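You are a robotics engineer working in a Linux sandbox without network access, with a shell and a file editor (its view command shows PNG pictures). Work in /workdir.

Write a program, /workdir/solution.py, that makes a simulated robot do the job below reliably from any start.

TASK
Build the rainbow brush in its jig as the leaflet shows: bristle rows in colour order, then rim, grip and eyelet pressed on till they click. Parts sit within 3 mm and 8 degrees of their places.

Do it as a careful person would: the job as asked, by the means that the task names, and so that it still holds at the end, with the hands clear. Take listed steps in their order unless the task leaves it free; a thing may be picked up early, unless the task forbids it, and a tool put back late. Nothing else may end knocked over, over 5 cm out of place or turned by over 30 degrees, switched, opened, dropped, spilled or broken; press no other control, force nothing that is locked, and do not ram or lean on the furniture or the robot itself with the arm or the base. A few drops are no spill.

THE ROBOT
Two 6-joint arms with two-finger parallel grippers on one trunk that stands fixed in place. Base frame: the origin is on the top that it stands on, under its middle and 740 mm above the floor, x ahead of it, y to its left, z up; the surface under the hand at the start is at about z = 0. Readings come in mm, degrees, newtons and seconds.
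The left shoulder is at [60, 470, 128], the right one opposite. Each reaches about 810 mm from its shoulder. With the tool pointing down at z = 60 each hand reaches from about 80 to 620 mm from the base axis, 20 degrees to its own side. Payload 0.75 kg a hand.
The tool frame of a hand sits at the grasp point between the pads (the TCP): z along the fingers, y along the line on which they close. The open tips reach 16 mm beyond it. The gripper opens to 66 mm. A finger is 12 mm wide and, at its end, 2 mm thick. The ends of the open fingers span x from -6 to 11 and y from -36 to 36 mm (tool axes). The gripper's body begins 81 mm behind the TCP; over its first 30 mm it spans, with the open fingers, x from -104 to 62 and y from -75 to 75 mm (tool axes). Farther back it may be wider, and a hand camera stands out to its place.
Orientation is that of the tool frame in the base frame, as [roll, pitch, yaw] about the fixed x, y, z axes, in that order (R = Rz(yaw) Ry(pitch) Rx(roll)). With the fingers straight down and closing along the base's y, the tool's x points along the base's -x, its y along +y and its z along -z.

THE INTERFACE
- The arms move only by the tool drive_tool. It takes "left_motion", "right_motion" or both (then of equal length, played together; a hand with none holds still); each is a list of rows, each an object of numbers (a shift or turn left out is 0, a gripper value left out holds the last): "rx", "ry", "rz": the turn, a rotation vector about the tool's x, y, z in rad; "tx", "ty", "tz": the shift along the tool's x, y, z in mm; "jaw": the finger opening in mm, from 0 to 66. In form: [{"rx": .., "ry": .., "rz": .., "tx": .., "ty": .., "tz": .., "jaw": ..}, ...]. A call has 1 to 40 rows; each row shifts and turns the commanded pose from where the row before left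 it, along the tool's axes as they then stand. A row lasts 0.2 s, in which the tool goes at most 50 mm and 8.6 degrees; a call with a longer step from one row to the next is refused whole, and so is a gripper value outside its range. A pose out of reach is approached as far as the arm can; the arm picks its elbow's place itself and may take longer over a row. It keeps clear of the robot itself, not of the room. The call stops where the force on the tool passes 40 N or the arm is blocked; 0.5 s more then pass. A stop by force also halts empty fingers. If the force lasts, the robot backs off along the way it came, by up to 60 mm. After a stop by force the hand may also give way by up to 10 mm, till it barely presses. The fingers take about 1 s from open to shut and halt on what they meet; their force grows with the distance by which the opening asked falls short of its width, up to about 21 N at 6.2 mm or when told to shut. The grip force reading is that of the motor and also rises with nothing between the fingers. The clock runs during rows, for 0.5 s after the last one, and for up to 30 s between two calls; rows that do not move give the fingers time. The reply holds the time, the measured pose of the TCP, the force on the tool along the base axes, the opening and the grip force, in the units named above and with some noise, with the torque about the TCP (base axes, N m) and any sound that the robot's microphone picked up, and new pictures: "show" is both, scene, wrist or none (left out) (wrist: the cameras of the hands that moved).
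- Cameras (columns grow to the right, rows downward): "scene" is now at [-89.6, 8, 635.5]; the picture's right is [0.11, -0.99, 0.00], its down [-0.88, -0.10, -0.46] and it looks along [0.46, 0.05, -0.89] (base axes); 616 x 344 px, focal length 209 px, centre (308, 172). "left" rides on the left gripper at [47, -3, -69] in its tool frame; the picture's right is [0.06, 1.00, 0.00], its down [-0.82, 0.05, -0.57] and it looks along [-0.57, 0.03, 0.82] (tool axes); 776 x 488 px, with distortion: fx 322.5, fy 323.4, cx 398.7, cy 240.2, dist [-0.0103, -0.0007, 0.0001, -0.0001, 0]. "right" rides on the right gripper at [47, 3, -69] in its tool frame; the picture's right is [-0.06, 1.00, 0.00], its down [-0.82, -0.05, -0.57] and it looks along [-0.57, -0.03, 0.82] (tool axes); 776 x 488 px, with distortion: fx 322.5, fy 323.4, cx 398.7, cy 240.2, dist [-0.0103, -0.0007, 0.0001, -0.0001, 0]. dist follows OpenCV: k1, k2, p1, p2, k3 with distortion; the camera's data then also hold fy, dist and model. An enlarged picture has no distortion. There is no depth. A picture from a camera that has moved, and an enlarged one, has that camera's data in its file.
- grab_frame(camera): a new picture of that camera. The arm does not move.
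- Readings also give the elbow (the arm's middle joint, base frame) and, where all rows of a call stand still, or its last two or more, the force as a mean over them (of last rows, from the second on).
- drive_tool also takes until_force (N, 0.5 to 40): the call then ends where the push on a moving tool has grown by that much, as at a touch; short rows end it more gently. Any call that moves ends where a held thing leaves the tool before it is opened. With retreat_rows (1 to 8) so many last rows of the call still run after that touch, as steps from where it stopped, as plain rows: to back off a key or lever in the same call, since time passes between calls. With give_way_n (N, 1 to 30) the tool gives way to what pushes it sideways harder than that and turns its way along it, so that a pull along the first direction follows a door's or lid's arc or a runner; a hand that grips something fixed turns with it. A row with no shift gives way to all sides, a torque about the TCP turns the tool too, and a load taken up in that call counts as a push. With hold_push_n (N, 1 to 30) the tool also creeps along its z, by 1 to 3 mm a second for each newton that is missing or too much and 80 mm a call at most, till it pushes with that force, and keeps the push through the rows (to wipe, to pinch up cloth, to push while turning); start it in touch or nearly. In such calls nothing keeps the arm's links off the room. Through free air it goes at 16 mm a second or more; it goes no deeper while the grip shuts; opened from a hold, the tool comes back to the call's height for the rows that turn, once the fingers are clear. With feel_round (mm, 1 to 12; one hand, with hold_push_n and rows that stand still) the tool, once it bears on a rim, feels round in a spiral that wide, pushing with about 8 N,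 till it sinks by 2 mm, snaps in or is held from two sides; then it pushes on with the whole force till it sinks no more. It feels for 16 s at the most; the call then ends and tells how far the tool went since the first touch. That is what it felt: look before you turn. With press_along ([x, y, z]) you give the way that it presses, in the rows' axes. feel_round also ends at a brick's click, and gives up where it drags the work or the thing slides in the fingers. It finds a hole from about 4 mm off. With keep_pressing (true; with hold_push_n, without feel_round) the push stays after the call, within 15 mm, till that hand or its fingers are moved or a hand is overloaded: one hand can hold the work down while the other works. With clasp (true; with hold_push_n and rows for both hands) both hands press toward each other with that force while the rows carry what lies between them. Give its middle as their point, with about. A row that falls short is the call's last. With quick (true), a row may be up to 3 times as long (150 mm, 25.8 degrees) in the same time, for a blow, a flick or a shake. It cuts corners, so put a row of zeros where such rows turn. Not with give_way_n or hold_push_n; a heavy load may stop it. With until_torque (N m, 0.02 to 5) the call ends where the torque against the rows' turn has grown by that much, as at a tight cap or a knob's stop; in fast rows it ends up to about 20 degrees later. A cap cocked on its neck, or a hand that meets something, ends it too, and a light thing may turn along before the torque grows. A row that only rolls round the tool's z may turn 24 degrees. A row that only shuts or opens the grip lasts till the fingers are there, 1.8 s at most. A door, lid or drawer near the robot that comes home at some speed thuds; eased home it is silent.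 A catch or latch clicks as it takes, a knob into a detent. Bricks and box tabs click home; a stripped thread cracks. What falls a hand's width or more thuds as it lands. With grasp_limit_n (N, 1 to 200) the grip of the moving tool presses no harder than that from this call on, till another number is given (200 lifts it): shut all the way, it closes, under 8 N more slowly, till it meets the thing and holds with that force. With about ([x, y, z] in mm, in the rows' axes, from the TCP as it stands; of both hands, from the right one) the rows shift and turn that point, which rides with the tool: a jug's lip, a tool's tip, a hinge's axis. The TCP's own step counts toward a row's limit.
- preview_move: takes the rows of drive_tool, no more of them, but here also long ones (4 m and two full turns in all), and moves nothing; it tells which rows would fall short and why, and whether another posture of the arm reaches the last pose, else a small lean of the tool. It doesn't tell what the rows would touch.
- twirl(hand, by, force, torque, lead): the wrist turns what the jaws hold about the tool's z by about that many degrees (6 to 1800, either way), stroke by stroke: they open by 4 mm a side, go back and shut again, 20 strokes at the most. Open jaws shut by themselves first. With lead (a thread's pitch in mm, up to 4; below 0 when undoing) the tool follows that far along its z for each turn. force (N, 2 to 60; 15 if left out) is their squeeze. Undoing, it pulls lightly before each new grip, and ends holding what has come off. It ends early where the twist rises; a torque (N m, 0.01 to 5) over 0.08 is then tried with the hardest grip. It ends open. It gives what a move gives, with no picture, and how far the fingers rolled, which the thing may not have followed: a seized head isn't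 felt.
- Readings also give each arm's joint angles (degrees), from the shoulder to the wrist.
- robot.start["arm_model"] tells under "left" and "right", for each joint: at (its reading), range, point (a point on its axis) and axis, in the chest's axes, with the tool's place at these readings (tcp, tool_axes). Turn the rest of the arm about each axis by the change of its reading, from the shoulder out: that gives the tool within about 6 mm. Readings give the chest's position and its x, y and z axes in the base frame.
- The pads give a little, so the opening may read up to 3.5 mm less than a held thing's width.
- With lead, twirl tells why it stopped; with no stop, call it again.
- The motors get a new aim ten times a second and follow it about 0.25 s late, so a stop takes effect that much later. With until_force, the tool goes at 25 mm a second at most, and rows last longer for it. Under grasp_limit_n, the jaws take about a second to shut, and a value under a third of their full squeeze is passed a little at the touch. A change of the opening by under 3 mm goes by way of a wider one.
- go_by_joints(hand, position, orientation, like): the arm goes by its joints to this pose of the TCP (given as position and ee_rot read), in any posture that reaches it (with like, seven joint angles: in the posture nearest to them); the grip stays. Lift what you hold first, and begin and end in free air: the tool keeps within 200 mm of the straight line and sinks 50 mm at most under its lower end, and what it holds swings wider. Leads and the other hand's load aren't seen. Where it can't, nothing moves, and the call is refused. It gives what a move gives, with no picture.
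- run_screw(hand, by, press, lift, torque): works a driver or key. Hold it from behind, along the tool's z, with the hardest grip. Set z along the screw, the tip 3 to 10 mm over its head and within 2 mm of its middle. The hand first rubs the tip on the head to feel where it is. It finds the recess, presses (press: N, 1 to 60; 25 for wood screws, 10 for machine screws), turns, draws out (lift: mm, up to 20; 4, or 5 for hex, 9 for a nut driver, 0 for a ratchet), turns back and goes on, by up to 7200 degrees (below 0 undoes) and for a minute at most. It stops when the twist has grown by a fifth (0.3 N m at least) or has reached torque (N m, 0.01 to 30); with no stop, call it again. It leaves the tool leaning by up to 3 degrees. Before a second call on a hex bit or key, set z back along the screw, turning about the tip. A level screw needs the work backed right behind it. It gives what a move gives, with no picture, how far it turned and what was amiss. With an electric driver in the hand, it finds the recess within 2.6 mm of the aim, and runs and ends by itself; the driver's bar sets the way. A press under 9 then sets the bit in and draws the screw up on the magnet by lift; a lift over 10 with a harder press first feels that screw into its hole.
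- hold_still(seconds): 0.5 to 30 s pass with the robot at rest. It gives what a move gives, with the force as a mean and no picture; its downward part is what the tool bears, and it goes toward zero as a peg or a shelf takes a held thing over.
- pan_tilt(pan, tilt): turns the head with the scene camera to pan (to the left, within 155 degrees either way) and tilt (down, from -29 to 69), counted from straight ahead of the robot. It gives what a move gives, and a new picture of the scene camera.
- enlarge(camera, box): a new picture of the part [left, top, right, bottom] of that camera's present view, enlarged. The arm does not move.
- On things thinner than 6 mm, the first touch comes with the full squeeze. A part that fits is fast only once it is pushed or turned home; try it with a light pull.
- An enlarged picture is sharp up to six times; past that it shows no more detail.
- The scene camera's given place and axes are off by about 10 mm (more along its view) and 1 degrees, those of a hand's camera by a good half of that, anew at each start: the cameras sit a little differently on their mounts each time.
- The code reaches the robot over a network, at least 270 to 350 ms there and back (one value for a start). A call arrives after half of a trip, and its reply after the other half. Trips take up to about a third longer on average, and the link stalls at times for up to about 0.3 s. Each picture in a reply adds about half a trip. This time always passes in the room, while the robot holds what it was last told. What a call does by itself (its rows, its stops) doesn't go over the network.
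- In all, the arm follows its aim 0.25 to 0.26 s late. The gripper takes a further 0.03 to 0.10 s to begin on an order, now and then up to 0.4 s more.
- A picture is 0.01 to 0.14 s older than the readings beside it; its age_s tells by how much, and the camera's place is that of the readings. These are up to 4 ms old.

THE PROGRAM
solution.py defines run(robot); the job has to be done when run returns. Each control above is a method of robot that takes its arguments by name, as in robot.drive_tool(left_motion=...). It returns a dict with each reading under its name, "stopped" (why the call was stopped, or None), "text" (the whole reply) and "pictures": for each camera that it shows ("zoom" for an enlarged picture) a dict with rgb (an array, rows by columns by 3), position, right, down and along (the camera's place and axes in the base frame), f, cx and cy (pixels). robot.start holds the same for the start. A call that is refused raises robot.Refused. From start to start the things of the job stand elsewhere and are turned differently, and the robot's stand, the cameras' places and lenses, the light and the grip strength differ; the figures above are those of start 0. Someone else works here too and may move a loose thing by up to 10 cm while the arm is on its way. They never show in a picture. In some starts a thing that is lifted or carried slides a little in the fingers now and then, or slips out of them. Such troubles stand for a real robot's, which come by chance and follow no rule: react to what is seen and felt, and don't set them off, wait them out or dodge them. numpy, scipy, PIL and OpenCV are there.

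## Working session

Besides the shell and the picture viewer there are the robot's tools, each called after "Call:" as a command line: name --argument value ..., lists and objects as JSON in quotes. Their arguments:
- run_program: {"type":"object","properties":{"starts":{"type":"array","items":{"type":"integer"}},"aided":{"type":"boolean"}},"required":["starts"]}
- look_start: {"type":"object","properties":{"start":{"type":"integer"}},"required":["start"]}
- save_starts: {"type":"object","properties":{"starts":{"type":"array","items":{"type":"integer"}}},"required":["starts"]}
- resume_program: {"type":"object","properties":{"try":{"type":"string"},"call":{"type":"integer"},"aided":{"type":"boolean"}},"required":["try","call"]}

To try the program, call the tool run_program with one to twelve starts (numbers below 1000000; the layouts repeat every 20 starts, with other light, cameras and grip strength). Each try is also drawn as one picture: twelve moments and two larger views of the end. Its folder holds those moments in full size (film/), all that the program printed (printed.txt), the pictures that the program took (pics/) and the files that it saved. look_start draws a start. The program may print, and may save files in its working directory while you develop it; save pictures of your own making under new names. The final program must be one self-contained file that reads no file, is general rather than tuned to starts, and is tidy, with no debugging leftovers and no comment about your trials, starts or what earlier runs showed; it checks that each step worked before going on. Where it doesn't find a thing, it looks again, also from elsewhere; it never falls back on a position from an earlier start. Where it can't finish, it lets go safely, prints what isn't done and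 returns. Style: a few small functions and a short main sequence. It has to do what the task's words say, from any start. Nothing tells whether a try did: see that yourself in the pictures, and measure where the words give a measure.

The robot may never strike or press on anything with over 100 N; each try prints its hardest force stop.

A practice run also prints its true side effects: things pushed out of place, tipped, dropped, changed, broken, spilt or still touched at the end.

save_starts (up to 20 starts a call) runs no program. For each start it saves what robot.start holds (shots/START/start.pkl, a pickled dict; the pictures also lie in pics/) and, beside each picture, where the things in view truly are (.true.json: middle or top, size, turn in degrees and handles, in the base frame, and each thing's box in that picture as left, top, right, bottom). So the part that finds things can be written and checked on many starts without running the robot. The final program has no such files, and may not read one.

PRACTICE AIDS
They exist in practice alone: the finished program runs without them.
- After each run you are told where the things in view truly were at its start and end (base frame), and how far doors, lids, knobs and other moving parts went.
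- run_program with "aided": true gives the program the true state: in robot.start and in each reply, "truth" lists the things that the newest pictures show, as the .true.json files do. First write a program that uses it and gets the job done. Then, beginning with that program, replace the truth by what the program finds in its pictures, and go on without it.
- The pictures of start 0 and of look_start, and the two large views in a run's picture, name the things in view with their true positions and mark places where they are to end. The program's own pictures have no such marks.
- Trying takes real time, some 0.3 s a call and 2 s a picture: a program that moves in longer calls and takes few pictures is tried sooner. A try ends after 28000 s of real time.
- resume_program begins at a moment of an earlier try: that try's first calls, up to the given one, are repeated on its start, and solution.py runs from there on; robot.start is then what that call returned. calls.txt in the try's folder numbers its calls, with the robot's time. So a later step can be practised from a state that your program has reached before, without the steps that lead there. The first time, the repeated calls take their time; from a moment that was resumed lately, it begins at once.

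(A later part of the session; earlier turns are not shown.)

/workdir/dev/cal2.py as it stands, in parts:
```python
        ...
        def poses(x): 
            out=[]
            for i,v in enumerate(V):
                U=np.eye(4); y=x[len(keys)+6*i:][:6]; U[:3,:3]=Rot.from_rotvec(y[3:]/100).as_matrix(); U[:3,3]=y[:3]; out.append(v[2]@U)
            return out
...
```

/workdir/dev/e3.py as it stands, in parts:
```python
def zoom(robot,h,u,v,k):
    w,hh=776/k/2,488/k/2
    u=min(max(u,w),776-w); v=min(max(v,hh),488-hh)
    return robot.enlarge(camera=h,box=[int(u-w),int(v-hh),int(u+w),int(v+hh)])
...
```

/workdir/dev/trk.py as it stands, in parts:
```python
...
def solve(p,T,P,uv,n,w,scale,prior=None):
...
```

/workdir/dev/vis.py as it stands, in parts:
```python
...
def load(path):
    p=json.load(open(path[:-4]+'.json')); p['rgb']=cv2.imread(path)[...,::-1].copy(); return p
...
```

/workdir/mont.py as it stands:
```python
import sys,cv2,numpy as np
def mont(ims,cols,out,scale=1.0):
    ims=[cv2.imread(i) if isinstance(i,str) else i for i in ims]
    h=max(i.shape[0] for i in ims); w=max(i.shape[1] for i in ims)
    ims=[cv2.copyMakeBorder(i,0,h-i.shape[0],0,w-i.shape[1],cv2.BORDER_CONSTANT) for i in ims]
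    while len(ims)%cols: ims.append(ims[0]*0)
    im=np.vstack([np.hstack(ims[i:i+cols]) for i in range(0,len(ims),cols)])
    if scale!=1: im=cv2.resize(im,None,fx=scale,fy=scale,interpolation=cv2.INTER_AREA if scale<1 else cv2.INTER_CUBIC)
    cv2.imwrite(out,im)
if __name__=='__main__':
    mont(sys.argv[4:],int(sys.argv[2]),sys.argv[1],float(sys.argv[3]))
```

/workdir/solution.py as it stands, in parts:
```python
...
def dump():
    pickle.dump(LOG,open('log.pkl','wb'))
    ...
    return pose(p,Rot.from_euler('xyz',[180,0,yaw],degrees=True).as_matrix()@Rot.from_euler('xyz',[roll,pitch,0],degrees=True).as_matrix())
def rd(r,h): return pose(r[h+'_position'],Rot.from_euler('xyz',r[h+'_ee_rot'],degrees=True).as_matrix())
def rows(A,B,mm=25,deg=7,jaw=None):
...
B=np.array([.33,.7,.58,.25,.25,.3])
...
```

View /workdir/v/a.png

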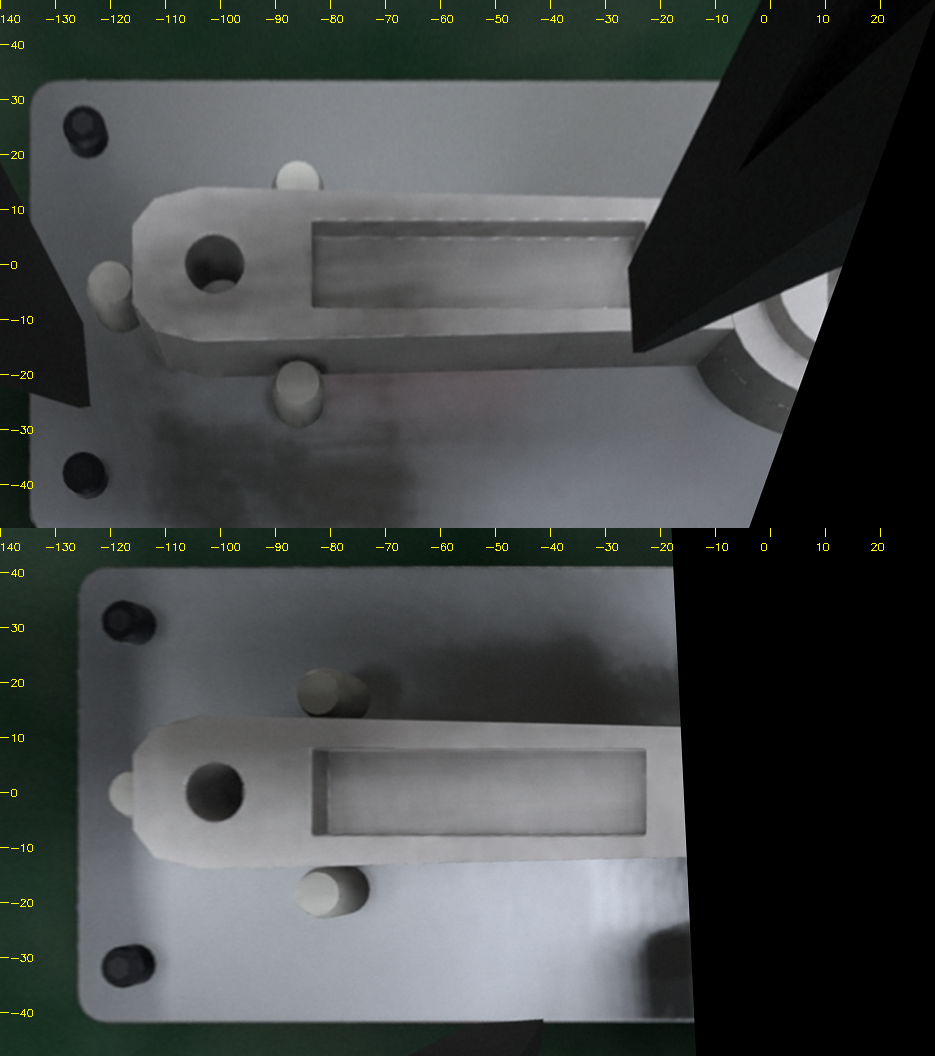

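```bash
mkdir -p /workdir/src; cd /workdir/src; cat > a_geom.py <<'E'
import cv2
import numpy as np
from numpy.linalg import inv, norm
from scipy.optimize import least_squares
from scipy.spatial.transform import Rotation


# ------------------------------------------------------------------ geometry (mm, degrees)

def pose(shift=(0, 0, 0), turn=(0, 0, 0)):
    """A 4x4 pose from a shift and a rotation vector."""
    T = np.eye(4)
    T[:3, :3] = cv2.Rodrigues(np.radians(np.array(turn, float)))[0]
    T[:3, 3] = shift
    return T


def turn_of(T):
    return Rotation.from_matrix(T[:3, :3]).as_rotvec(degrees=True)


def flat(x, y, yaw, z=0):
    return pose((x, y, z), (0, 0, yaw))


def yaw_of(T):
    return np.degrees(np.arctan2(T[1, 0] - T[0, 1], T[0, 0] + T[1, 1]))


def apply(T, points):
    return np.asarray(points) @ T[:3, :3].T + T[:3, 3]


def raised(T, dz):
    return pose((0, 0, dz)) @ T


def between(A, B, step=30, swing=8):
    """Evenly spaced poses after A, up to B."""
    shift, turn = B[:3, 3] - A[:3, 3], turn_of(B @ A.T)
    n = int(max(1, np.ceil(norm(shift) / step), np.ceil(norm(turn) / swing)))
    return [pose(A[:3, 3] + shift * k / n, turn * k / n) @ pose(turn=turn_of(A)) for k in range(1, n + 1)]

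E
sed -i 's/turn_of(B @ A.T)/turn_of(B @ inv(A))/' a_geom.py
cat > b_shapes.py <<'E'

# ------------------------------------------------------------------ shapes, as lists of convex solids

def oval(a, b, z, power=2, n=32, at=(0, 0)):
    t = np.arange(n) * 2 * np.pi / n
    c, s = np.cos(t), np.sin(t)
    return np.c_[at[0] + a * np.sign(c) * abs(c) ** (2 / power),
                 at[1] + b * np.sign(s) * abs(s) ** (2 / power), np.full(n, z)]


def block(width, length, height, radius):
    """A box with rounded edges, standing on z = 0."""
    ball = np.array(list(np.ndindex(2, 2, 2))[1:], float)
    ball *= radius / norm(ball, axis=1, keepdims=True)
    corner = np.array([width, length, height]) / 2 - radius + ball
    return np.vstack([corner * (1 - 2 * np.array(s)) for s in np.ndindex(2, 2, 2)]) + (0, 0, height / 2)


def row_solids(length, count, pitch):
    solids = [block(9, length, 9, 1.1)]
    for at in [(x, (k - (count - 1) / 2) * pitch) for x in (-2.2, 2.2) for k in range(count)]:
        for sections in (((1.05, 8.7), (0.75, 25.9)), ((1.17, 25.9), (0.95, 28))):
            solids.append(np.vstack([oval(r, r, z, n=6, at=at) for r, z in sections]))
    return solids


def rim_solids():
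    sections = ((62, 29, 0), (62, 29, 8.2), (61.4, 28.4, 8.8), (51.2, 17.6, 8.8), (51.2, 17.6, 4))
    rings = np.stack([oval(a, b, z, 3, 48) for a, b, z in sections], 1)
    return [np.vstack([rings[k - 1], rings[k]]) for k in range(48)]


def eyelet_solids():
    return [np.vstack([oval(r, r, z) for r, z in sections])
            for sections in (((9, 6), (9, 12.5), (7.5, 14)), ((5, 0), (5, 6)))]


def finger_solids(opening, length):
    """The last millimetres of both fingers, in the frame of the fingertips."""
    return [np.array([(u * (5 + 0.36 * d), side * (opening / 2 - 0.1 + y), -d)
                      for d in (0, length) for u in (1, -1) for y in (0.09 * d, 1.55 + 0.36 * d)])
            for side in (1, -1)]


SLOT_LENGTHS = (29.8, 37.8, 42.8, 44.8, 42.8, 37.8, 29.8)
HEAD, POCKET, HOLE = 54, -53, -101      # along the brush body, which is the x axis of the jig


def jig_edges():
    """Points on the jig's edges, their directions, and the sign of the brightness step outwards."""
    def outline(corners, sign, step=2.0):
        for a, b in zip(corners, np.roll(corners, -1, 0)):
            n = max(1, int(norm(b - a) / step) - 1)
            for k in range(n):
                yield [*(a + (b - a) * (k + 1) / (n + 1)), *(b - a), sign]

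    def rectangle(x, width, length, z):
        return np.array([(x + u * width / 2, v * length / 2, z) for u, v in ((-1, -1), (1, -1), (1, 1), (-1, 1))])

    edges = []
    for k, length in enumerate(SLOT_LENGTHS):
        edges += outline(rectangle(HEAD + 14 * (k - 3), 9.8, length, 24), 1)
    edges += outline(oval(55.9, 24.3, 24, 3, 96, (HEAD, 0)), 0, 9)
    edges += [e for e in outline(oval(62, 29, 20, 3, 96, (HEAD, 0)), 0, 9) if e[0] > 0 or abs(e[1]) > 13]
    handle = np.array([(-8, 11.8, 20), (-104, 14, 20), (-112, 12, 20), (-116, 7, 20)])
    edges += [e for e in outline(np.vstack([handle, handle[::-1] * (1, -1, 1)]), 0, 2.5) if e[0] < -9]
    edges += outline(rectangle(POCKET, 60.8, 15.8, 20), 1)
    edges += outline(oval(5.3, 5.3, 20, at=(HOLE, 0)), 1)
    edges += [e for e in outline(rectangle(0, 280, 92, 8), -1, 5) if abs(e[0]) < 134 or abs(e[1]) < 40]
    edges = np.array(edges)
    return edges[:, :3], edges[:, 3:6], edges[:, 6]


JIG_EDGES = jig_edges()

E
cat > c_vision.py <<'E'

# ------------------------------------------------------------------ fitting shapes to pictures

class View:
    """An enlarged picture. Poses of things in it are given in the frame of its camera."""

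    def __init__(self, picture, balance=1.0):
        self.rgb = cv2.GaussianBlur(picture["rgb"].astype(np.float32), (0, 0), 0.7) * np.float32(balance)
        self.grey = np.sqrt(self.rgb.mean(2) + 5)
        self.f, self.centre = picture["f"], np.array([picture["cx"], picture["cy"]]) - 0.5
        axes = Rotation.from_matrix(np.array([picture[k] for k in ("right", "down", "along")]).T)
        self.camera = pose(picture["position"], axes.as_rotvec(degrees=True))
        self.hidden = np.zeros(self.grey.shape, np.uint8)

    def project(self, X):
        return X[..., :2] / np.maximum(X[..., 2:], 5) * self.f + self.centre

    def ray(self, uv):
        return np.append((uv - self.centre) / self.f, 1)

    def normals(self, T, points, directions):
        X = apply(T, points)
        uv = self.project(X)
        t = self.project(X + 0.01 * directions @ T[:3, :3].T) - uv
        return uv, t[:, ::-1] * (-1, 1) / (norm(t, axis=1, keepdims=True) + 1e-12)

    def sees(self, uv):
        inside = np.all((uv > 4) & (uv < np.array(self.grey.shape[::-1]) - 5), axis=1)
        return inside & (pixel(self.hidden, uv) == 0)

    def hulls(self, T, solids):
        for solid in solids:
            uv = np.clip(self.project(apply(T, solid)), -9e3, 9e3).astype(np.float32)
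            order = cv2.convexHull(uv, returnPoints=False).ravel()
            yield solid[order], uv[order]

    def mask(self, T, solids):
        mask = np.zeros(self.grey.shape, np.uint8)
        for _, uv in self.hulls(T, solids):
            cv2.fillConvexPoly(mask, np.rint(uv * 16).astype(np.int32), 1, cv2.LINE_8, 4)
        return mask

    def hide(self, T, solids, margin=4):
        self.hidden |= grown(self.mask(T, solids), margin)

    def silhouette(self, T, solids, step=4):
        """Points of the solids that lie on their common outline, with the outline's directions."""
        points, directions = [], []
        for corners, uv in self.hulls(T, solids):
            along = np.r_[0, np.cumsum(norm(np.roll(uv, -1, 0) - uv, axis=1))]
            s = np.arange(step / 2, min(along[-1], 5e3), step)
            k = np.searchsorted(along, s, "right") - 1
            side = np.roll(corners, -1, 0)[k] - corners[k]
            points.append(corners[k] + side * ((s - along[k]) / np.diff(along)[k])[:, None])
            directions.append(-side)
        points, directions, mask = np.vstack(points), np.vstack(directions), self.mask(T, solids)
        uv, n = self.normals(T, points, directions)
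        outer = (pixel(mask, uv + 1.6 * n) == 0) & (pixel(mask, uv + 3.5 * n) == 0)
        return points[outer], directions[outer]


def pixel(image, uv):
    u, v = np.rint(uv).astype(int).T
    return image[np.clip(v, 0, image.shape[0] - 1), np.clip(u, 0, image.shape[1] - 1)]


def grown(mask, margin):
    return cv2.dilate(mask, cv2.getStructuringElement(cv2.MORPH_ELLIPSE, (2 * margin + 1,) * 2))


def profiles(image, uv, n, reach):
    """The image along each normal, from inside to outside."""
    steps = np.arange(-reach, reach + 1)[None, :, None]
    lines = [((uv + k * n[:, ::-1] * (-1, 1))[:, None] + steps * n[:, None]).astype(np.float32) for k in (-1.2, 0, 1.2)]
    return np.mean([cv2.remap(image, line, None, cv2.INTER_LINEAR, borderMode=cv2.BORDER_REPLICATE) for line in lines], 0)


def strongest(steps):
    """For each profile of steps, the place and height of its best peak, near ones preferred."""
    a, b, c = steps[:, :-2], steps[:, 1:-1], steps[:, 2:]
    s = np.arange(b.shape[1]) - b.shape[1] // 2
    score = np.where((b >= a) & (b >= c), np.sqrt(np.maximum(b, 0)), 0) * np.exp(-0.8 * (s / s[-1]) ** 2)
    k = np.arange(len(b)), score.argmax(1)
    offset = s[k[1]] + np.clip((a[k] - c[k]) / np.minimum(2 * (a[k] - 2 * b[k] + c[k]), -1e-6), -0.5, 0.5)
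    return offset, np.where(score[k] > 0, b[k], 0)


def grey_steps(view, signs):
    def measure(uv, n, reach):
        p = profiles(view.grey, uv, n, reach + 2)
        steps = p[:, 2:] - p[:, :-2]
        offset, height = strongest(np.where(signs[:, None] == 0, abs(steps), steps * signs[:, None]))
        return offset, np.clip((height - 0.08) / 0.25, 0, 1)
    return measure


def colour_steps(view, likeness):
    image = np.dstack([view.rgb, likeness])

    def measure(uv, n, reach):
        p = profiles(image, uv, n, reach + 4)
        gate = (0.1 + p[:, :-6, 3]) * (1 - 0.7 * p[:, 6:, 3])
        steps = norm(p[:, 4:-2, :3] - p[:, 2:-4, :3], axis=2)
        offset, height = strongest(steps * cv2.blur(gate, (5, 1)))
        return offset, np.clip((height - 1.5) / 5, 0, 1)
    return measure


def refine(view, T, edges, measure, spread, reaches, expected=None):
    """Moves the pose T till its edges lie on those of the picture.

    spread tells how far each of its six coordinates may be from the expected pose.
    Gives the pose, and the share of the visible edges that the picture confirms."""
    expected, stiffness, share = T if expected is None else expected, 1 / np.square(spread), 0
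    for reach in reaches:
        points, directions = edges(T)
        if len(points) < 12:
            return T, 0
        uv, n = view.normals(T, points, directions)
        offset, weight = measure(uv, n, reach)
        goal, seen, scale = uv + offset[:, None] * n, view.sees(uv), max(1, reach / 3)
        for _ in range(4):
            X = apply(T, points)
            miss = ((goal - view.project(X)) * n).sum(1)
            pull = (view.f / X[:, 2:] * np.c_[n, -(n * X[:, :2]).sum(1) / X[:, 2]]) @ T[:3, :3]
            J = np.c_[pull, np.radians(np.cross(points, pull))]
            w = 0.2 * weight * seen / (scale + miss ** 2 / scale) ** 2
            back = inv(T) @ expected
            x = np.linalg.solve(J.T @ (J * w[:, None]) + np.diag(stiffness),
                                J.T @ (w * miss) + stiffness * np.r_[back[:3, 3], turn_of(back)])
            T = T @ pose(x[:3], x[3:])
        share = (weight * seen * (abs(miss) < 1.2)).sum() / max(seen.sum(), 40)
    return T, share


def shifted(view, T, anchor, shift):
    """The pose after the camera has turned so that the anchor point moves by some pixels."""
    a = apply(T, anchor)
    b = view.ray(view.project(a) + shift)
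    return pose(turn=np.degrees(np.cross(a / norm(a), b / norm(b)))) @ T


def search_edges(view, guesses, edges, signs, reach):
    """The guess, shifted by up to reach pixels, whose edges meet the most brightness steps."""
    small = cv2.resize(cv2.GaussianBlur(view.grey, (0, 0), 2), None, fx=1 / 3, fy=1 / 3, interpolation=cv2.INTER_AREA)
    gu, gv = (np.pad(cv2.Sobel(small, -1, k, 1 - k) / 8, reach) for k in (1, 0))
    shifts, found = np.arange(-reach // 3, reach // 3 + 1), []
    for T in guesses:
        points, directions = edges(T)
        uv, n = view.normals(T, points, directions)
        seen = view.sees(uv)
        if seen.sum() < 12:
            continue
        u, v = (np.rint((uv[seen] - 1) / 3).astype(int) + reach).T
        at = v[:, None, None] + shifts[:, None], u[:, None, None] + shifts
        sign = np.broadcast_to(signs, seen.shape)[seen, None, None]
        step = gu[at] * n[seen, 0, None, None] + gv[at] * n[seen, 1, None, None]
        _, score, _, best = cv2.minMaxLoc(np.clip(np.where(sign == 0, abs(step), step * sign), -0.3, 0.3).sum(0))
        found.append((score, shifted(view, T, points[seen].mean(0), 3 * shifts[list(best)])))
    return max(found, key=lambda f: f[0])[1] if found else guesses[0]


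def search_region(view, likeness, guesses, solids, reach):
    """The guess, shifted by up to reach pixels, that holds the most of a colour and has the least around it."""
    def half(image):
        return np.pad(cv2.resize(image.astype(np.float32), None, fx=0.5, fy=0.5, interpolation=cv2.INTER_AREA), reach)

    votes, r, found = half((2 * likeness - 1) * (1 - view.hidden)), reach // 2, [(0, guesses[0])]
    for T in guesses:
        mask = half(view.mask(T, solids))
        x, y, w, h = cv2.boundingRect((mask > 0).astype(np.uint8))
        if w:
            scores = cv2.matchTemplate(votes[y - r:y + h + r, x - r:x + w + r], mask[y:y + h, x:x + w], cv2.TM_CCORR)
            _, score, _, best = cv2.minMaxLoc(scores)
            found.append((score, shifted(view, T, np.vstack(solids).mean(0), 2 * (np.array(best) - r))))
    return max(found, key=lambda f: f[0])[1]


def fit_jig(view, T, reach=0):
    points, directions, signs = JIG_EDGES
    if reach:
        guesses = [pose((0, 0, dz)) @ T @ flat(0, 0, yaw) for yaw in (-6, -3, 0, 3, 6) for dz in (-12, -6, 0, 6, 12)]
        T = search_edges(view, guesses, lambda _: (points, directions), signs, reach)
    return refine(view, T, lambda _: (points, directions), grey_steps(view, signs), (20, 20, 20, 5, 5, 5), (12, 9, 6, 4, 3, 3))


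def fit_fingers(view, T, opening):
    def edges(T):
        points, directions = view.silhouette(T, finger_solids(opening, 40), 3)
        return points[points[:, 2] > -22], directions[points[:, 2] > -22]

    guess = search_edges(view, [pose((0, 0, dz)) @ T for dz in range(-10, 11, 2)], edges, 1, 75)
    guess[:3, :3] = T[:3, :3]
    return refine(view, guess, edges, grey_steps(view, np.ones(1)), (9, 9, 9, 0.5, 0.5, 0.5), (12, 9, 6, 4, 3, 3))


def likeness(view, part):
    """How much each pixel has the colour of the part, from 0 to 1."""
    hue, saturation, _ = cv2.split(cv2.cvtColor(view.rgb / 255, cv2.COLOR_RGB2HSV))
    off = abs((hue - part.hue + 180) % 360 - 180)
    return np.clip(2 - off / part.hue_range, 0, 1) * np.clip((saturation - part.saturation) / 0.12, 0, 1)


def fit_part(view, part, guesses, reach, spread):
    like = likeness(view, part)
    T = search_region(view, like, guesses, part.solids, reach)
    return refine(view, T, lambda T: view.silhouette(T, part.solids), colour_steps(view, like), spread, (8, 6, 4, 3, 3))

E
cat > d_arm.py <<'E'

# ------------------------------------------------------------------ the arms

SHOULDERS = {"left": np.array([60, 470, 128.]), "right": np.array([60, -470, 128.])}
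JOINT_AXES = np.eye(3)[[2, 1, 1, 2, 1, 2]]
LINKS = ((0, 0, 0), (0, 0, 0), (60, 0, 300), (0, 0, 300), (0, 0, 0), (0, 0, 0))
TIPS = pose((0, 0, 16))                 # the fingertips in the tool frame
HAND = 216                              # from the wrist to the fingertips
DOWN = pose(turn=(180, 0, 0))
FRICTION = np.array([0.33, 0.7, -0.58, 0.25, 0.25, 0.3])    # how far each joint may rest from its aim


def forward(side, q):
    """The pose of the fingertips at the joint angles q."""
    T = pose(SHOULDERS[side])
    for link, axis, angle in zip(LINKS, JOINT_AXES, q):
        T = T @ pose(link, axis * angle)
    return T @ pose((0, 0, HAND))


def joints(side, T):
    """The joint angles for a pose of the fingertips; the arm is stretched towards one out of reach."""
    x, y, z = T[:3, 3] - HAND * T[:3, 2] - SHOULDERS[side]
    upper, crank = np.hypot(60, 300), np.arctan2(60, 300)
    bend = np.arccos(np.clip((x * x + y * y + z * z - upper ** 2 - 300 ** 2) / (600 * upper), -1, 1))
    lift = np.arctan2(np.hypot(x, y), z) - np.arctan2(300 * np.sin(bend), upper + 300 * np.cos(bend)) - crank
    waist, lift, elbow = np.degrees([np.arctan2(y, x), lift, bend + crank])
    M = inv(flat(0, 0, waist) @ pose(turn=(0, lift + elbow, 0))) @ T
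    wrist = np.degrees([np.arctan2(M[1, 2], M[0, 2]), np.arccos(M[2, 2]), np.arctan2(M[2, 1], -M[2, 0])])
    return np.r_[waist, lift, elbow, wrist]


def sag(q):
    """How far gravity bends the joints from their aims."""
    upper, fore, hand = np.sin(np.radians([q[1] + 11.3, q[1] + q[2], q[1] + q[2] + q[4]]))
    return np.array([0, 1.1 * upper + 0.56 * fore + 0.18 * hand, 0.56 * fore + 0.13 * hand, 0, 0.2 * hand, 0])


class Arm:
    """One arm. Its poses are those of the fingertips, corrected by what its camera has measured."""

    def __init__(self, robot, side):
        self.robot, self.side, self.reply = robot, side, robot.start
        self.read_mount = inv(self.reading()) @ View(robot.start["pictures"][side]).camera
        self.mount = self.read_mount    # the camera, seen from the fingertips
        self.offsets = np.zeros(6)      # true joint angles less their readings
        self.balance = np.ones(3)       # white balance of the camera
        self.aim = None                 # the pose last commanded
        self.jig = None                 # the jig, as this arm has seen it

    def value(self, name):
        return self.reply[self.side + "_" + name]

    def reading(self):
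        turn = Rotation.from_euler("xyz", self.value("ee_rot"), degrees=True).as_rotvec(degrees=True)
        return pose(self.value("position"), turn) @ TIPS

    def corrected(self, reading):
        return forward(self.side, joints(self.side, reading) + self.offsets)

    def where(self):
        return self.corrected(self.reading())

    def aim_for(self, T):
        q = joints(self.side, T) - self.offsets
        return forward(self.side, q - sag(q))

    def swing(self, T):
        """Goes by the joints, through free air."""
        aim = self.aim_for(T)
        tool = aim @ inv(TIPS)
        self.reply = self.robot.go_by_joints(
            hand=self.side, position=tool[:3, 3].tolist(),
            orientation=Rotation.from_matrix(tool[:3, :3]).as_euler("xyz", degrees=True).tolist())
        self.aim = aim

    def drive(self, aims, jaw=None, **options):
        """Commands one row for each of these poses."""
        rows = []
        for aim in aims:
            step = TIPS @ inv(self.aim) @ aim @ inv(TIPS)
            shift, turn = step[:3, 3].round(1), np.radians(turn_of(step)).round(4)
            self.aim = self.aim @ inv(TIPS) @ pose(shift, np.degrees(turn)) @ TIPS
            rows.append(dict(zip(("tx", "ty", "tz", "rx", "ry", "rz"), np.r_[shift, turn].tolist())))
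        if jaw is not None:
            rows[0]["jaw"] = float(jaw)
        for k in range(0, len(rows), 40):
            self.reply = self.robot.drive_tool(**{self.side + "_motion": rows[k:k + 40]}, **options)

    def shaken(self, aim):
        """A fading shake about a pose, which leaves each joint in the middle of its friction."""
        q = joints(self.side, aim)
        return [forward(self.side, q + FRICTION * size * (-1) ** k)
                for k, size in enumerate(np.linspace(1.9, 0.6, 12))] + [aim]

    def move(self, *poses, step=30, settle=False, **options):
        aims = [self.aim]
        for T in poses:
            aims += between(aims[-1], self.aim_for(T), step)
        self.drive(aims[1:] + (self.shaken(aims[-1]) if settle else []), **options)

    def grip(self, opening, **options):
        self.drive([self.aim], opening, **options)

    def look(self, zoom=2.0, middle=(390, 225)):
        """An enlarged picture of the hand camera, with the fingers marked as hiding things."""
        half = np.array([388, 244]) / zoom
        middle = np.clip(middle, half, (776, 488) - half)
        box = np.rint(np.r_[middle - half, middle + half]).astype(int).tolist()
        view = View(self.robot.enlarge(camera=self.side, box=box)["pictures"]["zoom"], self.balance)
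        view.reading = view.camera @ inv(self.read_mount)
        view.camera = self.corrected(view.reading) @ self.mount
        view.hide(inv(self.mount), finger_solids(self.value("opening"), 60))
        return view

    def facing(self, point, yaw, distance, lean=0):
        """The pose from which the camera looks at a point."""
        T = flat(0, 0, yaw) @ DOWN @ pose(turn=(0, lean, 0))
        return pose(point - apply(T @ self.mount, (0, -0.15 * distance, distance))) @ T

E
cd ..; cat > dev/dbg.py <<'E'

import pickle, base64, sys, time
LOG=[]
def strip(r):
    r=dict(r)
    if 'pictures' in r: r['pictures']={k:{a:b for a,b in v.items() if a!='rgb'} for k,v in r['pictures'].items()}
    return r
class Rec:
    def __init__(s, robot): s.r=robot; s.start=robot.start; s.Refused=robot.Refused; LOG.append(('start',{},strip(robot.start)))
    def __getattr__(s,n):
        f=getattr(s.r,n)
        def g(**k):
            r=f(**k); LOG.append((n,k,strip(r))); return r
        return g
BASE=[0]
def ncall(): return BASE[0]+len(LOG)-1
def ckpt(tag,**objs):
    class P(pickle.Pickler):
        def persistent_id(s,o):
            if isinstance(o,Rec): return 'robot'
            if isinstance(o,np.ndarray) and o.size>20000: return 'big'
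            if type(o).__name__=='Arm' and o is not s.top: pass
    d={k:({a:b for a,b in vars(o).items() if a not in('robot','reply')} if isinstance(o,Arm) else o) for k,o in objs.items()}
    pickle.dump((ncall(),d,{k:strip(o.reply) for k,o in objs.items() if isinstance(o,Arm)}),open('ck_%s.pkl'%tag,'wb')); print('CKPT',tag,ncall())
def restore(robot):
    n,d,rep=pickle.loads(base64.b64decode(STATE)); BASE[0]=n
    for k in rep:
        a=Arm.__new__(Arm); vars(a).update(d[k]); a.robot=robot; a.reply=rep[k]; d[k]=a
    return d
def tv(T): return np.r_[T[:3,3],turn_of(T)].round(2)
def show(a,tag=''):
    e=joints(a.side,a.reading())-joints(a.side,a.aim); txt=a.reply['text']
    print(tag,'#%d'%ncall(),'t',a.reply['time_s'],'tips',a.where()[:3,3].round(1),'e',(e-sag(joints(a.side,a.aim))).round(2),'F',a.value('force'),'o',a.value('opening'),a.value('gripper_force'),a.reply['stopped'] or '',[l for l in txt.split('\n') if not l.startswith(('left_','right_','time_s','chest','head'))])
def save(view,name,*items):
    im=np.clip(view.rgb[...,::-1],0,255).astype(np.uint8).copy()
    for T,P in items:
        if isinstance(P,list): P=view.silhouette(T,P)[0]
        uv=view.project(apply(T,P))
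        for (u,v),s in zip(uv,view.sees(uv)):
            if s: cv2.circle(im,(int(u*16),int(v*16)),10,(0,255,255),-1,cv2.LINE_AA,4)
    cv2.imwrite('o%03d_%s.jpg'%(ncall(),name),im)
def truth(robot,name):
    for n,k,r in LOG[::-1]:
        for t in r.get('truth') or []:
            if t['name']==name: return t
def run(robot):
    np.set_printoptions(suppress=True,linewidth=200,precision=2)
    try: main(Rec(robot))
    finally: pickle.dump(LOG,open('log.pkl','wb'))
E
cat > mk.sh <<'E'
#!/bin/bash
# mk.sh experiment.py [checkpoint.pkl]
cd /workdir; cat src/[a-d]_*.py dev/dbg.py > solution.py
[ -n "$2" ] && echo "STATE='$(base64 -w0 $2)'" >> solution.py
cat dev/x_common.py $1 >> solution.py
E
chmod +x mk.sh
cat > dev/x_common.py <<'E'
class Part:
    def __init__(s,name,solids,hue,hue_range,saturation,home):
        s.name,s.solids,s.hue,s.hue_range,s.saturation,s.home=name,solids,hue,hue_range,saturation,home
ROWS=[('red',0,7,29,4,5.0),('orange',16,7,37,6,4.78),('yellow',48,8,42,7,4.58),('green',105,14,44,7,4.58),('teal',182,14,42,7,4.58),('blue',230,12,37,6,4.78),('purple',262,12,29,4,5.0)]
PARTS={n:Part(n+' bristle row',row_solids(L,c,p),h,r,.35,flat(HEAD+14*(k-3),0,0,15)) for k,(n,h,r,L,c,p) in enumerate(ROWS)}
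PARTS['rim']=Part('brush rim',rim_solids(),327,14,.2,flat(HEAD,0,0,20))
PARTS['grip']=Part('handle grip',[block(60,15,11,2)],327,14,.2,flat(POCKET,0,0,16))
PARTS['eyelet']=Part('hanging eyelet',eyelet_solids(),36,14,.25,flat(HOLE,0,0,14))
def solve_arm(arm,sights,mount):
    def model(x): return mount@pose(x[6:9],x[9:12]), arm.jig@flat(*x[12:])
    def misses(x):
        M,J=model(x); out=[x/np.r_[1,1,1,3,3,3,.2,.2,.2,.5,.5,.5,20,20,3]]
        for q,T in sights:
            E=inv(J)@forward(arm.side,q+x[:6])@M@T; c=apply(inv(T),(0,0,150))
            out+=[(apply(E,c)-c)/.6,turn_of(E)/.25]
        return np.concatenate(out)
    s=least_squares(misses,np.zeros(15),loss='soft_l1'); x=s.x
    arm.offsets=x[:6]; arm.mount,arm.jig=model(x); print('cal',x,np.abs(s.fun[15:]).max())
def calibrate(arm,jig):
    arm.jig=jig; sights=[]; mount=arm.mount
    for k,(X,yaw,d,lean) in enumerate(((0,180,200,0),(54,-100,160,0),(-60,110,160,0),(-40,150,170,-25),(40,-140,170,10))):
        T=arm.facing(apply(arm.jig,(X,0,22)),yaw,d,lean)
        (arm.move if k else arm.swing)(T)
        v=arm.look(1.6)
        if k==0:
            h=v.hidden; v.hidden=h*0; F,sh=fit_fingers(v,inv(mount),arm.value('opening')); save(v,'fing',(F,finger_solids(66,22))); print('fingers',tv(mount@F),sh); mount=arm.mount=inv(F); v.hide(F,finger_solids(66,60))
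        J,sh=fit_jig(v,inv(v.camera)@arm.jig,90 if k<3 else 45); save(v,'jig',(J,JIG_EDGES[0])); print('jig',sh,tv(inv(arm.jig)@v.camera@J))
        sights.append((joints(arm.side,v.reading),J)); solve_arm(arm,sights,mount)
def tpose(t): return flat(t['centre'][0],t['centre'][1],t['yaw'])
def see(arm,part,W,reach=50,yaws=range(-12,13,4),zoom=2,tag='part',spread=(5,5,5,.5,.5,5)):
    v=arm.look(zoom); C=inv(v.camera)
    T,sh=fit_part(v,part,[C@W@flat(0,0,y) for y in yaws],reach,spread); save(v,tag,(T,part.solids)); print(tag,'share',round(sh,2),'world',tv(v.camera@T),'hand',tv(DOWN@arm.mount@T))
    return v,T
E
cat > dev/e5.py <<'E'
def main(robot):
    R=Arm(robot,'right'); L=Arm(robot,'left')
    L.swing(flat(250,400,180,200)@DOWN)
    calibrate(R,flat(370,-86,-90))
    ckpt('cal',R=R,L=L)
    p=PARTS['red']; W=flat(241,36,180)
    R.move(W@flat(0,0,0,50)@DOWN,settle=True); show(R)
    v,T=see(R,p,W); W=v.camera@T; W=flat(W[0,3],W[1,3],yaw_of(W),W[2,3])
    R.move(W@flat(0,0,0,22)@DOWN,settle=True,jaw=50); show(R)
    v,T=see(R,p,W); W=v.camera@T; W=flat(W[0,3],W[1,3],yaw_of(W),W[2,3])
    ckpt('over',R=R,L=L,W=W)
E
./mk.sh dev/e5.py; python3 -c "
import solution as s, numpy as np
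q=np.array([20,10,80,5,70,30.]); print(s.joints('right',s.forward('right',q)), len(s.JIG_EDGES[0]))"
```

```text
[20. 10. 80.  5. 70. 30.] 788
```

Call:
run_program --starts '[0]' --aided true

```text
start 0: the program ran to its end; ended at 32 s after 15 calls; force stops 0; side effects: none; picture: runs/010_start0/film.png
truly, at the start (base frame, mm): red bristle row middle [241.0, 36.0, 14.0], turned 180.0 degrees; orange bristle row middle [238.0, -242.0, 14.0], turned 178.0 degrees; yellow bristle row middle [276.0, 296.0, 14.0], turned 49.0 degrees; green bristle row middle [453.0, -212.0, 14.0], turned -57.0 degrees; teal bristle row middle [271.0, -27.0, 14.0], turned 146.0 degrees; blue bristle row middle [484.0, -405.0, 14.0], turned 165.0 degrees; purple bristle row middle [336.0, 206.0, 14.0], turned -51.0 degrees; brush rim middle [134.0, -335.0, 5.0], turned 134.0 degrees; handle grip middle [493.0, 150.0, 6.0], turned -155.0 degrees; hanging eyelet middle [341.0, -295.0, 7.0], turned 63.0 degrees; brush body middle [370.0, -86.0, 16.0], turned -90.0 degrees; leaflet middle [616.0, -133.0, 133.0], turned -96.0 degrees; eyelet stand middle [335.0, -400.0, 5.0], turned -90.0 degrees
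truly, at the end (base frame, mm): red bristle row middle [241.0, 36.0, 14.0], turned 180.0 degrees; orange bristle row middle [238.0, -242.0, 14.0], turned 178.0 degrees; yellow bristle row middle [276.0, 296.0, 14.0], turned 49.0 degrees; green bristle row middle [453.0, -212.0, 14.0], turned -57.0 degrees; teal bristle row middle [271.0, -27.0, 14.0], turned 146.0 degrees; blue bristle row middle [484.0, -405.0, 14.0], turned 165.0 degrees; purple bristle row middle [336.0, 206.0, 14.0], turned -51.0 degrees; brush rim middle [134.0, -335.0, 5.0], turned 134.0 degrees; handle grip middle [493.0, 150.0, 6.0], turned -155.0 degrees; brush body middle [370.0, -86.0, 16.0], turned -90.0 degrees; leaflet middle [616.0, -133.0, 133.0], turned -96.0 degrees; eyelet stand middle [335.0, -400.0, 5.0], turned -90.0 degrees
fingers [-0.67 -4.45 -4.85 -0.14 -0.05 -0.01] 0.5322085697943043
jig 0.9569963300550305 [ 5.71 -2.76  2.42 -1.98  2.09 -5.3 ]
cal [ 0.42 -0.03 -0.02 -2.73  0.51 -2.33  0.   -0.   -0.   -0.05 -0.01 -0.07  8.36  5.63 -2.08] 0.0601569109120797
jig 0.9740024019205962 [-4.56 -1.85  0.14 -0.71  0.18 -0.03]
cal [-0.    0.24 -0.56 -3.03  0.01 -3.07  0.02 -0.06 -0.05  0.6  -0.08 -0.25 -2.52  4.93  0.45] 1.6187682839847877
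jig 0.9544538787841796 [ 2.34 -1.3  -0.59  0.44  0.29 -0.12]
cal [-0.04 -0.24  0.21 -2.89 -0.19 -3.56  0.02 -0.14 -0.12  0.6  -0.26 -0.3   3.17 -2.47  0.34] 3.2998354240342564
jig 0.9271325843013934 [ 0.81  1.48  1.18  0.09  0.24 -0.03]
cal [-0.02 -0.06 -0.04 -2.87 -0.2  -3.99  0.   -0.18 -0.27  0.61 -0.42 -0.22 -0.68  0.85  0.26] 3.567651345927878
jig 0.9784970815950573 [-0.84 -0.11 -0.5  -0.17 -0.14  0.11]
cal [-0.03 -0.03 -0.1  -2.91 -0.3  -4.29 -0.   -0.27 -0.36  0.66 -0.49 -0.19 -0.77  0.47  0.25] 2.520118340269401
CKPT cal 11
 #12 t 27.3 tips [240.9  36.3  52.1] e [ 0.07 -0.2  -0.04 -0.14  0.04 -0.12] F [0.5, 0.7, 0.0] o 66.0 0.0  ["right joints allow a turn about the tool's z of: [100.0, -250.0]"]
part share 0.56 world [251.89  30.65   3.63  -6.6    3.1  177.96] hand [-11.02   6.07 -48.69   2.16   4.01  -2.11]
 #14 t 31.6 tips [251.1  31.5  27.5] e [ 0.1  -0.25  0.1   0.04 -0.16 -0.13] F [-0.4, 1.6, -0.4] o 50.1 0.2  ["right joints allow a turn about the tool's z of: [100.0, -250.0]"]
part share 0.72 world [251.02  31.25   5.09  -0.85  -0.09 178.87] hand [ -0.22   0.75 -22.47   0.23   0.45   0.57]
CKPT over 15
```

```bash
cd /workdir; ls runs/010_start0/; python3 mont.py v/a.png 2 .8 runs/010_start0/o003_fing.jpg runs/010_start0/o005_jig.jpg runs/010_start0/o013*.jpg runs/010_start0/o015*.jpg
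```

```text
calls.txt
ck_cal.pkl
ck_over.pkl
film
film.png
log.pkl
o003_fing.jpg
o003_jig.jpg
o005_jig.jpg
o007_jig.jpg
o009_jig.jpg
o011_jig.jpg
o013_part.jpg
o015_part.jpg
pics
printed.txt
solution.py
```

View /workdir/v/a.png

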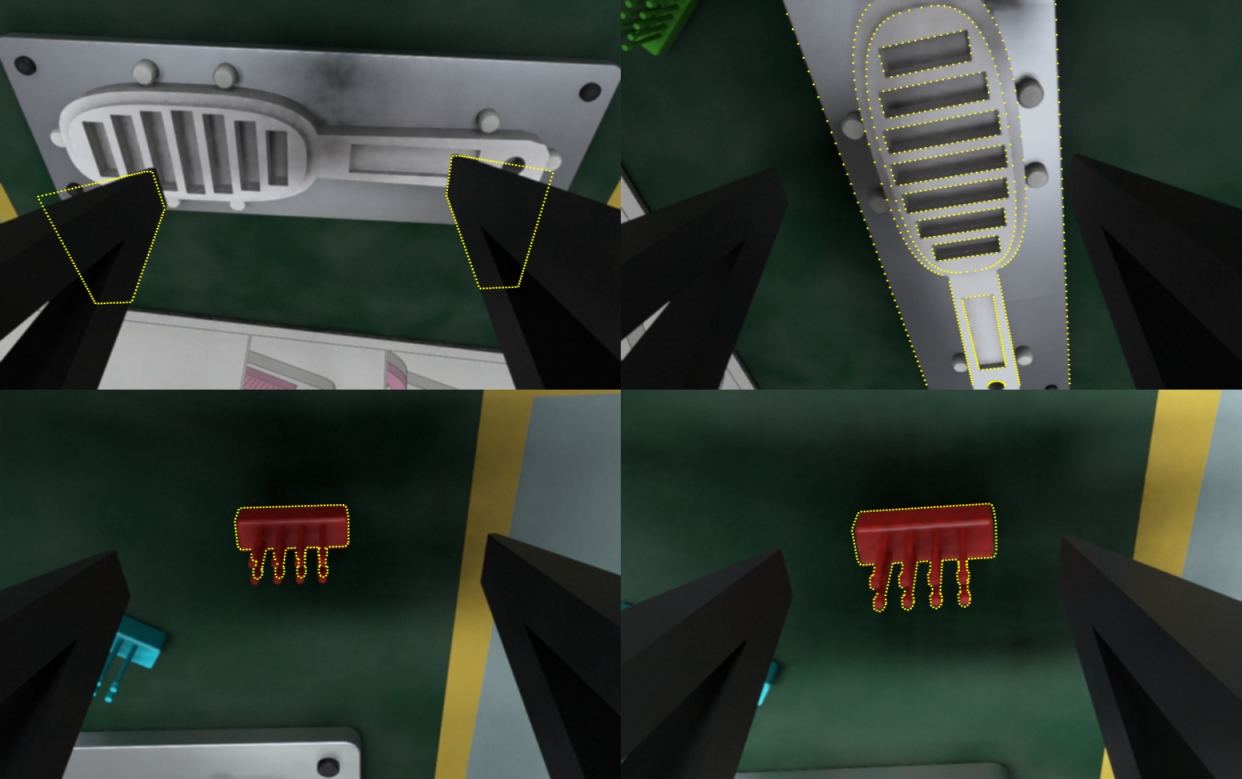

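```bash
cd /workdir; python3 dev/an4.py | head -70
```

```text
[[ -0.06  -0.82  -0.57  46.3 ]
 [  1.    -0.05  -0.03   2.67]
 [ -0.    -0.58   0.82 -68.31]
 [  0.     0.     0.     1.  ]]
(0, 0) [ 3.29 -4.01  1.2   0.27  1.41 -6.03  0.    0.    0.    0.    0.    0.    0.    0.    0.    0.    0.    0.  ] [1.74 1.68 1.33 1.23 1.23 0.84]
(1, 0) [ 2.68 -5.48  1.73  0.36  1.22 -2.75  1.25  0.26 -0.44 -2.83  0.01 -0.79  0.    0.    0.    0.    0.    0.  ] [0.57 0.79 0.51 0.36 0.21 0.18]
(1, 1) [ 2.65 -5.17  1.18  0.37  1.23 -2.74  1.24  0.56 -1.03 -2.84 -0.11 -0.79 -0.   -0.03  0.19  0.39 -0.2   0.  ] [0.58 0.78 0.43 0.36 0.2  0.18]
007 214_zoom.png [ 44.  18.  96.  -0.  66. -46.] [ 0.29 -0.16 -0.39 -0.04  0.1   0.09]
007 217_zoom.png [47. 16. 99.  0. 66.  2.] [ 0.3   0.11 -0.43 -0.02  0.09  0.04]
007 221_zoom.png [51. 18. 95. -0. 67. 51.] [ 0.13  0.27 -0.32  0.15  0.16  0.14]
007 224_zoom.png [52. 23. 87. -0. 70. 97.] [ 0.57  0.34 -0.42  0.1   0.12  0.07]
007 227_zoom.png [ 50.  28.  79.  -0.  73. 141.] [ 0.49  0.13 -0.35  0.19  0.04  0.04]
007 231_zoom.png [ 58.  62.  17.   0. 101. 148.] [-0.22  0.43  0.57  0.27 -0.01  0.04]
007 234_zoom.png [ 60.  49.  43.  -0.  88. 105.] [-0.4  -0.06 -0.26 -0.03 -0.18  0.01]
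007 237_zoom.png [59. 40. 59.  0. 82. 60.] [-0.64  0.12 -0.07 -0.   -0.09  0.06]
007 241_zoom.png [57. 35. 67. -0. 78. 12.] [-0.87  0.04 -0.07 -0.04 -0.22  0.03]
007 244_zoom.png [ 54.  38.  63.  -0.  80. -36.] [-0.84 -0.26  0.12 -0.01 -0.07  0.05]
005 065_zoom.png [ 47.  25.  89.   0.  67. -43.] [ 0.17 -0.1  -0.3   0.04  0.01  0.06]
005 068_zoom.png [ 47.  22.  85.   0.  75. -43.] [-0.04 -0.08 -0.53 -0.08  0.02  0.06]
005 070_zoom.png [ 54.  41.  65. -17. 100. -35.] [ 0.02 -0.42  0.1   0.29 -0.17  0.09]
005 073_zoom.png [ 58.  67.  15. -18. 124. -38.] [ 0.07  0.34  0.41  0.14 -0.12  0.18]
005 075_zoom.png [ 54.  41.  64.  -0.  78. -36.] [-0.95  1.97  0.16  1.96  0.8  -0.76]
005 078_zoom.png [ 56.  47.  39. -18. 120. -39.] [-0.01 -0.77 -0.12  0.08  0.11  0.13]
005 080_zoom.png [ 54.  50.  33. -13. 125. -27.] [-0.06 -0.4  -0.11 -0.05  0.13  0.16]
005 083_zoom.png [ 49.  58.  33. -14. 117. -29.] [-0.29  0.02  0.3   0.03 -0.02  0.15]
005 086_zoom.png [ 44.  34.  74.  -0.  73. -31.] [-0.1   0.5  -0.24  0.04 -0.12  0.14]
005 093_zoom.png [44. 34. 74.  0. 74. 58.] [ 0.45  0.73 -0.38  0.08  0.18  0.  ]
005 096_zoom.png [54. 26. 88.  0. 68. 69.] [-0.1   0.51 -0.04  0.1   0.53  0.12]
007 268_zoom.png [ 59.  -3. 125.  -0.  57. 107.] [ 0.87 -0.54 -0.07  0.09  0.01 -0.22]
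007 271_zoom.png [ 59.  -9. 131.   0.  57.  61.] [ 0.68 -0.45  0.25 -0.06 -0.01 -0.22]
007 275_zoom.png [ 53. -11. 135.  -0.  57.  11.] [ 0.41 -0.99  0.21  0.09 -0.08 -0.07]
007 278_zoom.png [ 47. -10. 133.   0.  57. -41.] [ 0.6  -1.56  0.22  0.05 -0.07 -0.17]
007 281_zoom.png [ 44.  -5. 128.  -0.  57. -89.] [ 1.29 -1.42  0.21  0.1   0.08 -0.15]
007 302_zoom.png [ 87. -41. 148.  -0.  73.  88.] [ 0.79 -1.73  0.94  0.13 -0.07 -0.14]
007 305_zoom.png [ 85. -38. 147.   2.  72. 100.] [ 1.03 -1.38  1.13 -0.01  0.1  -0.12]
007 309_zoom.png [ 86. -37. 147.   2.  72.  99.] [ 1.1  -1.33  1.06 -0.02  0.05 -0.15]
```

```bash
cd /workdir; python3 - <<'E'
import json
for t in json.load(open('shots/0/pics/000_scene.true.json')): print(t) if isinstance(t,dict) else print(t)
E
ls runs/010_start0/pics; python3 - <<'E'
import cv2,numpy as np
a=cv2.imread('/workdir/runs/010_start0/o015_part.jpg')[120:300,270:500]; import glob
b=cv2.imread(sorted(glob.glob('/workdir/runs/010_start0/pics/*zoom.png'))[-1])[120:300,270:500]
g=lambda im:(255*(im/255.)**.6).astype(np.uint8)
cv2.imwrite('/workdir/v/a.png',cv2.resize(g(np.hstack([a,b])),None,fx=3,fy=3,interpolation=cv2.INTER_CUBIC))
E
```

```text
time_s
things
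000_left.json
000_left.png
000_right.json
000_right.png
000_scene.json
000_scene.png
003_zoom.json
003_zoom.png
006_zoom.json
006_zoom.png
009_zoom.json
009_zoom.png
011_zoom.json
011_zoom.png
014_zoom.json
014_zoom.png
017_zoom.json
017_zoom.png
019_zoom.json
019_zoom.png
```

View /workdir/v/a.png

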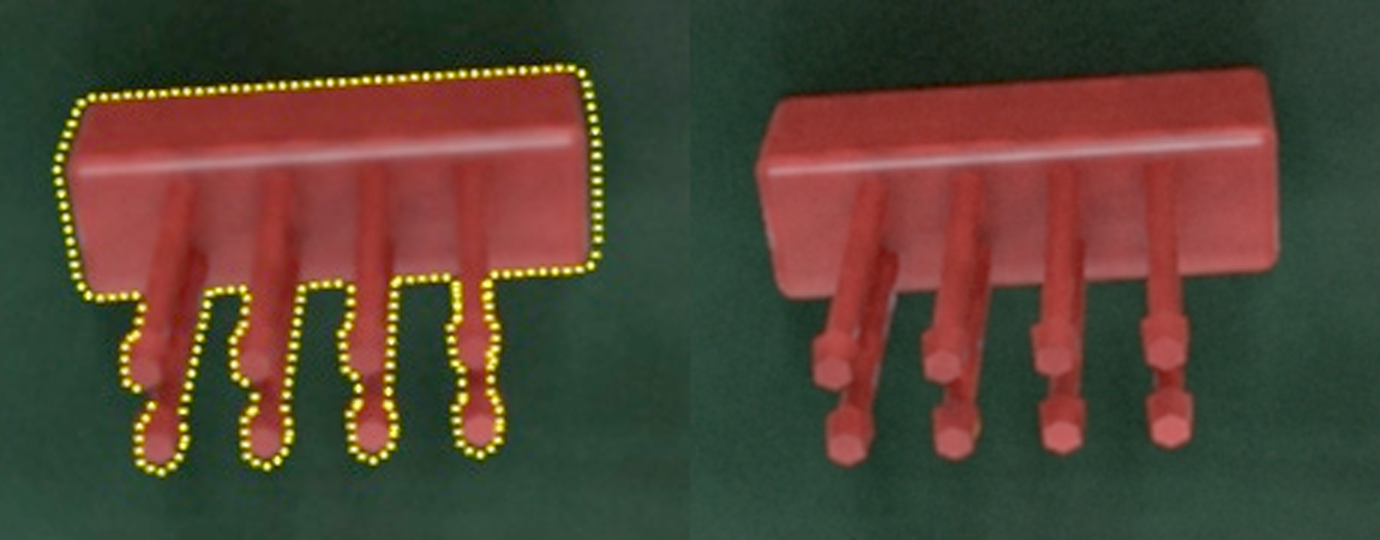

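```bash
cd /workdir; python3 - <<'E'
import cv2,numpy as np
g=lambda im:(255*(im/255.)**.6).astype(np.uint8)
cv2.imwrite('/workdir/v/a.png',np.hstack([g(cv2.imread('runs/007_start0/pics/%d_zoom.png'%i)[60:420,190:590]) for i in (249,256,263)]))
E
```

```text
(no output)
```

View /workdir/v/a.png

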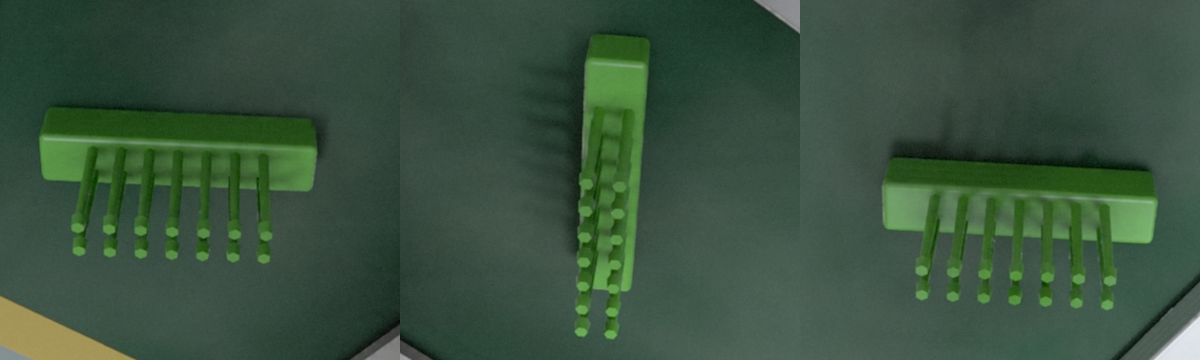

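```bash
cd /workdir; python3 - <<'E'
s=open('src/c_vision.py').read()
a=s.index('def shifted('); b=s.index('def search_edges')
s=s[:a]+'''def on_plane(view, T, uv, height):
    """Where the ray through a pixel meets the plane z = height of the pose T, in the frame of T."""
    eye, ray = inv(T)[:3, 3], view.ray(uv) @ T[:3, :3]
    return eye + ray * (height - eye[2]) / ray[2]


def shifted(view, T, anchor, shift):
    """The pose, slid in its own xy plane so that the anchor point moves by some pixels."""
    return T @ pose(on_plane(view, T, view.project(apply(T, anchor)) + shift, anchor[2]) - anchor)


'''+s[b:]
s=s.replace("    guess[:3, :3] = T[:3, :3]\n","")
open('src/c_vision.py','w').write(s)
s=open('dev/x_common.py').read().replace('29,4,5.0','29,4,5.33')
s+='''
def level(W): return flat(W[0,3],W[1,3],yaw_of(W),W[2,3])
'''
open('dev/x_common.py','w').write(s)
E
cat > dev/e6.py <<'E'
def main(robot):
    d=restore(robot); R,L,W=d['R'],d['L'],d['W']; p=PARTS['red']
    v,T=see(R,p,W); W=level(v.camera@T)
    for z in (22,14):
        R.move(W@flat(0,0,0,z)@DOWN,settle=True); show(R); see(R,p,W)
        R.grip(0); show(R,'shut'); see(R,p,W)
        R.grip(50)
    R.move(W@flat(0,0,0,5)@DOWN,settle=True); show(R); v,T=see(R,p,W)
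    R.grip(0); show(R,'shut'); v,T=see(R,p,W,spread=(3,3,3,3,3,3)); H=R.mount@T
    R.move(W@flat(0,0,0,45)@DOWN); show(R,'up'); v,T=see(R,p,R.where()@H,spread=(3,3,3,3,3,3)); H=R.mount@T
    print(truth(robot,p.name))
    ckpt('held',R=R,L=L,H=H)
E
./mk.sh dev/e6.py runs/010_start0/ck_over.pkl; cat runs/010_start0/calls.txt | cut -c1-150
```

```text
1 1.7 s go_by_joints
2 3.5 s go_by_joints
3 3.8 s enlarge
4 8.1 s drive_tool
5 8.4 s enlarge
6 14.2 s drive_tool
7 14.5 s enlarge
8 17.8 s drive_tool
9 18.1 s enlarge
10 21.4 s drive_tool
11 21.7 s enlarge
12 27.3 s drive_tool
13 27.6 s enlarge
14 31.6 s drive_tool
15 31.9 s enlarge
```

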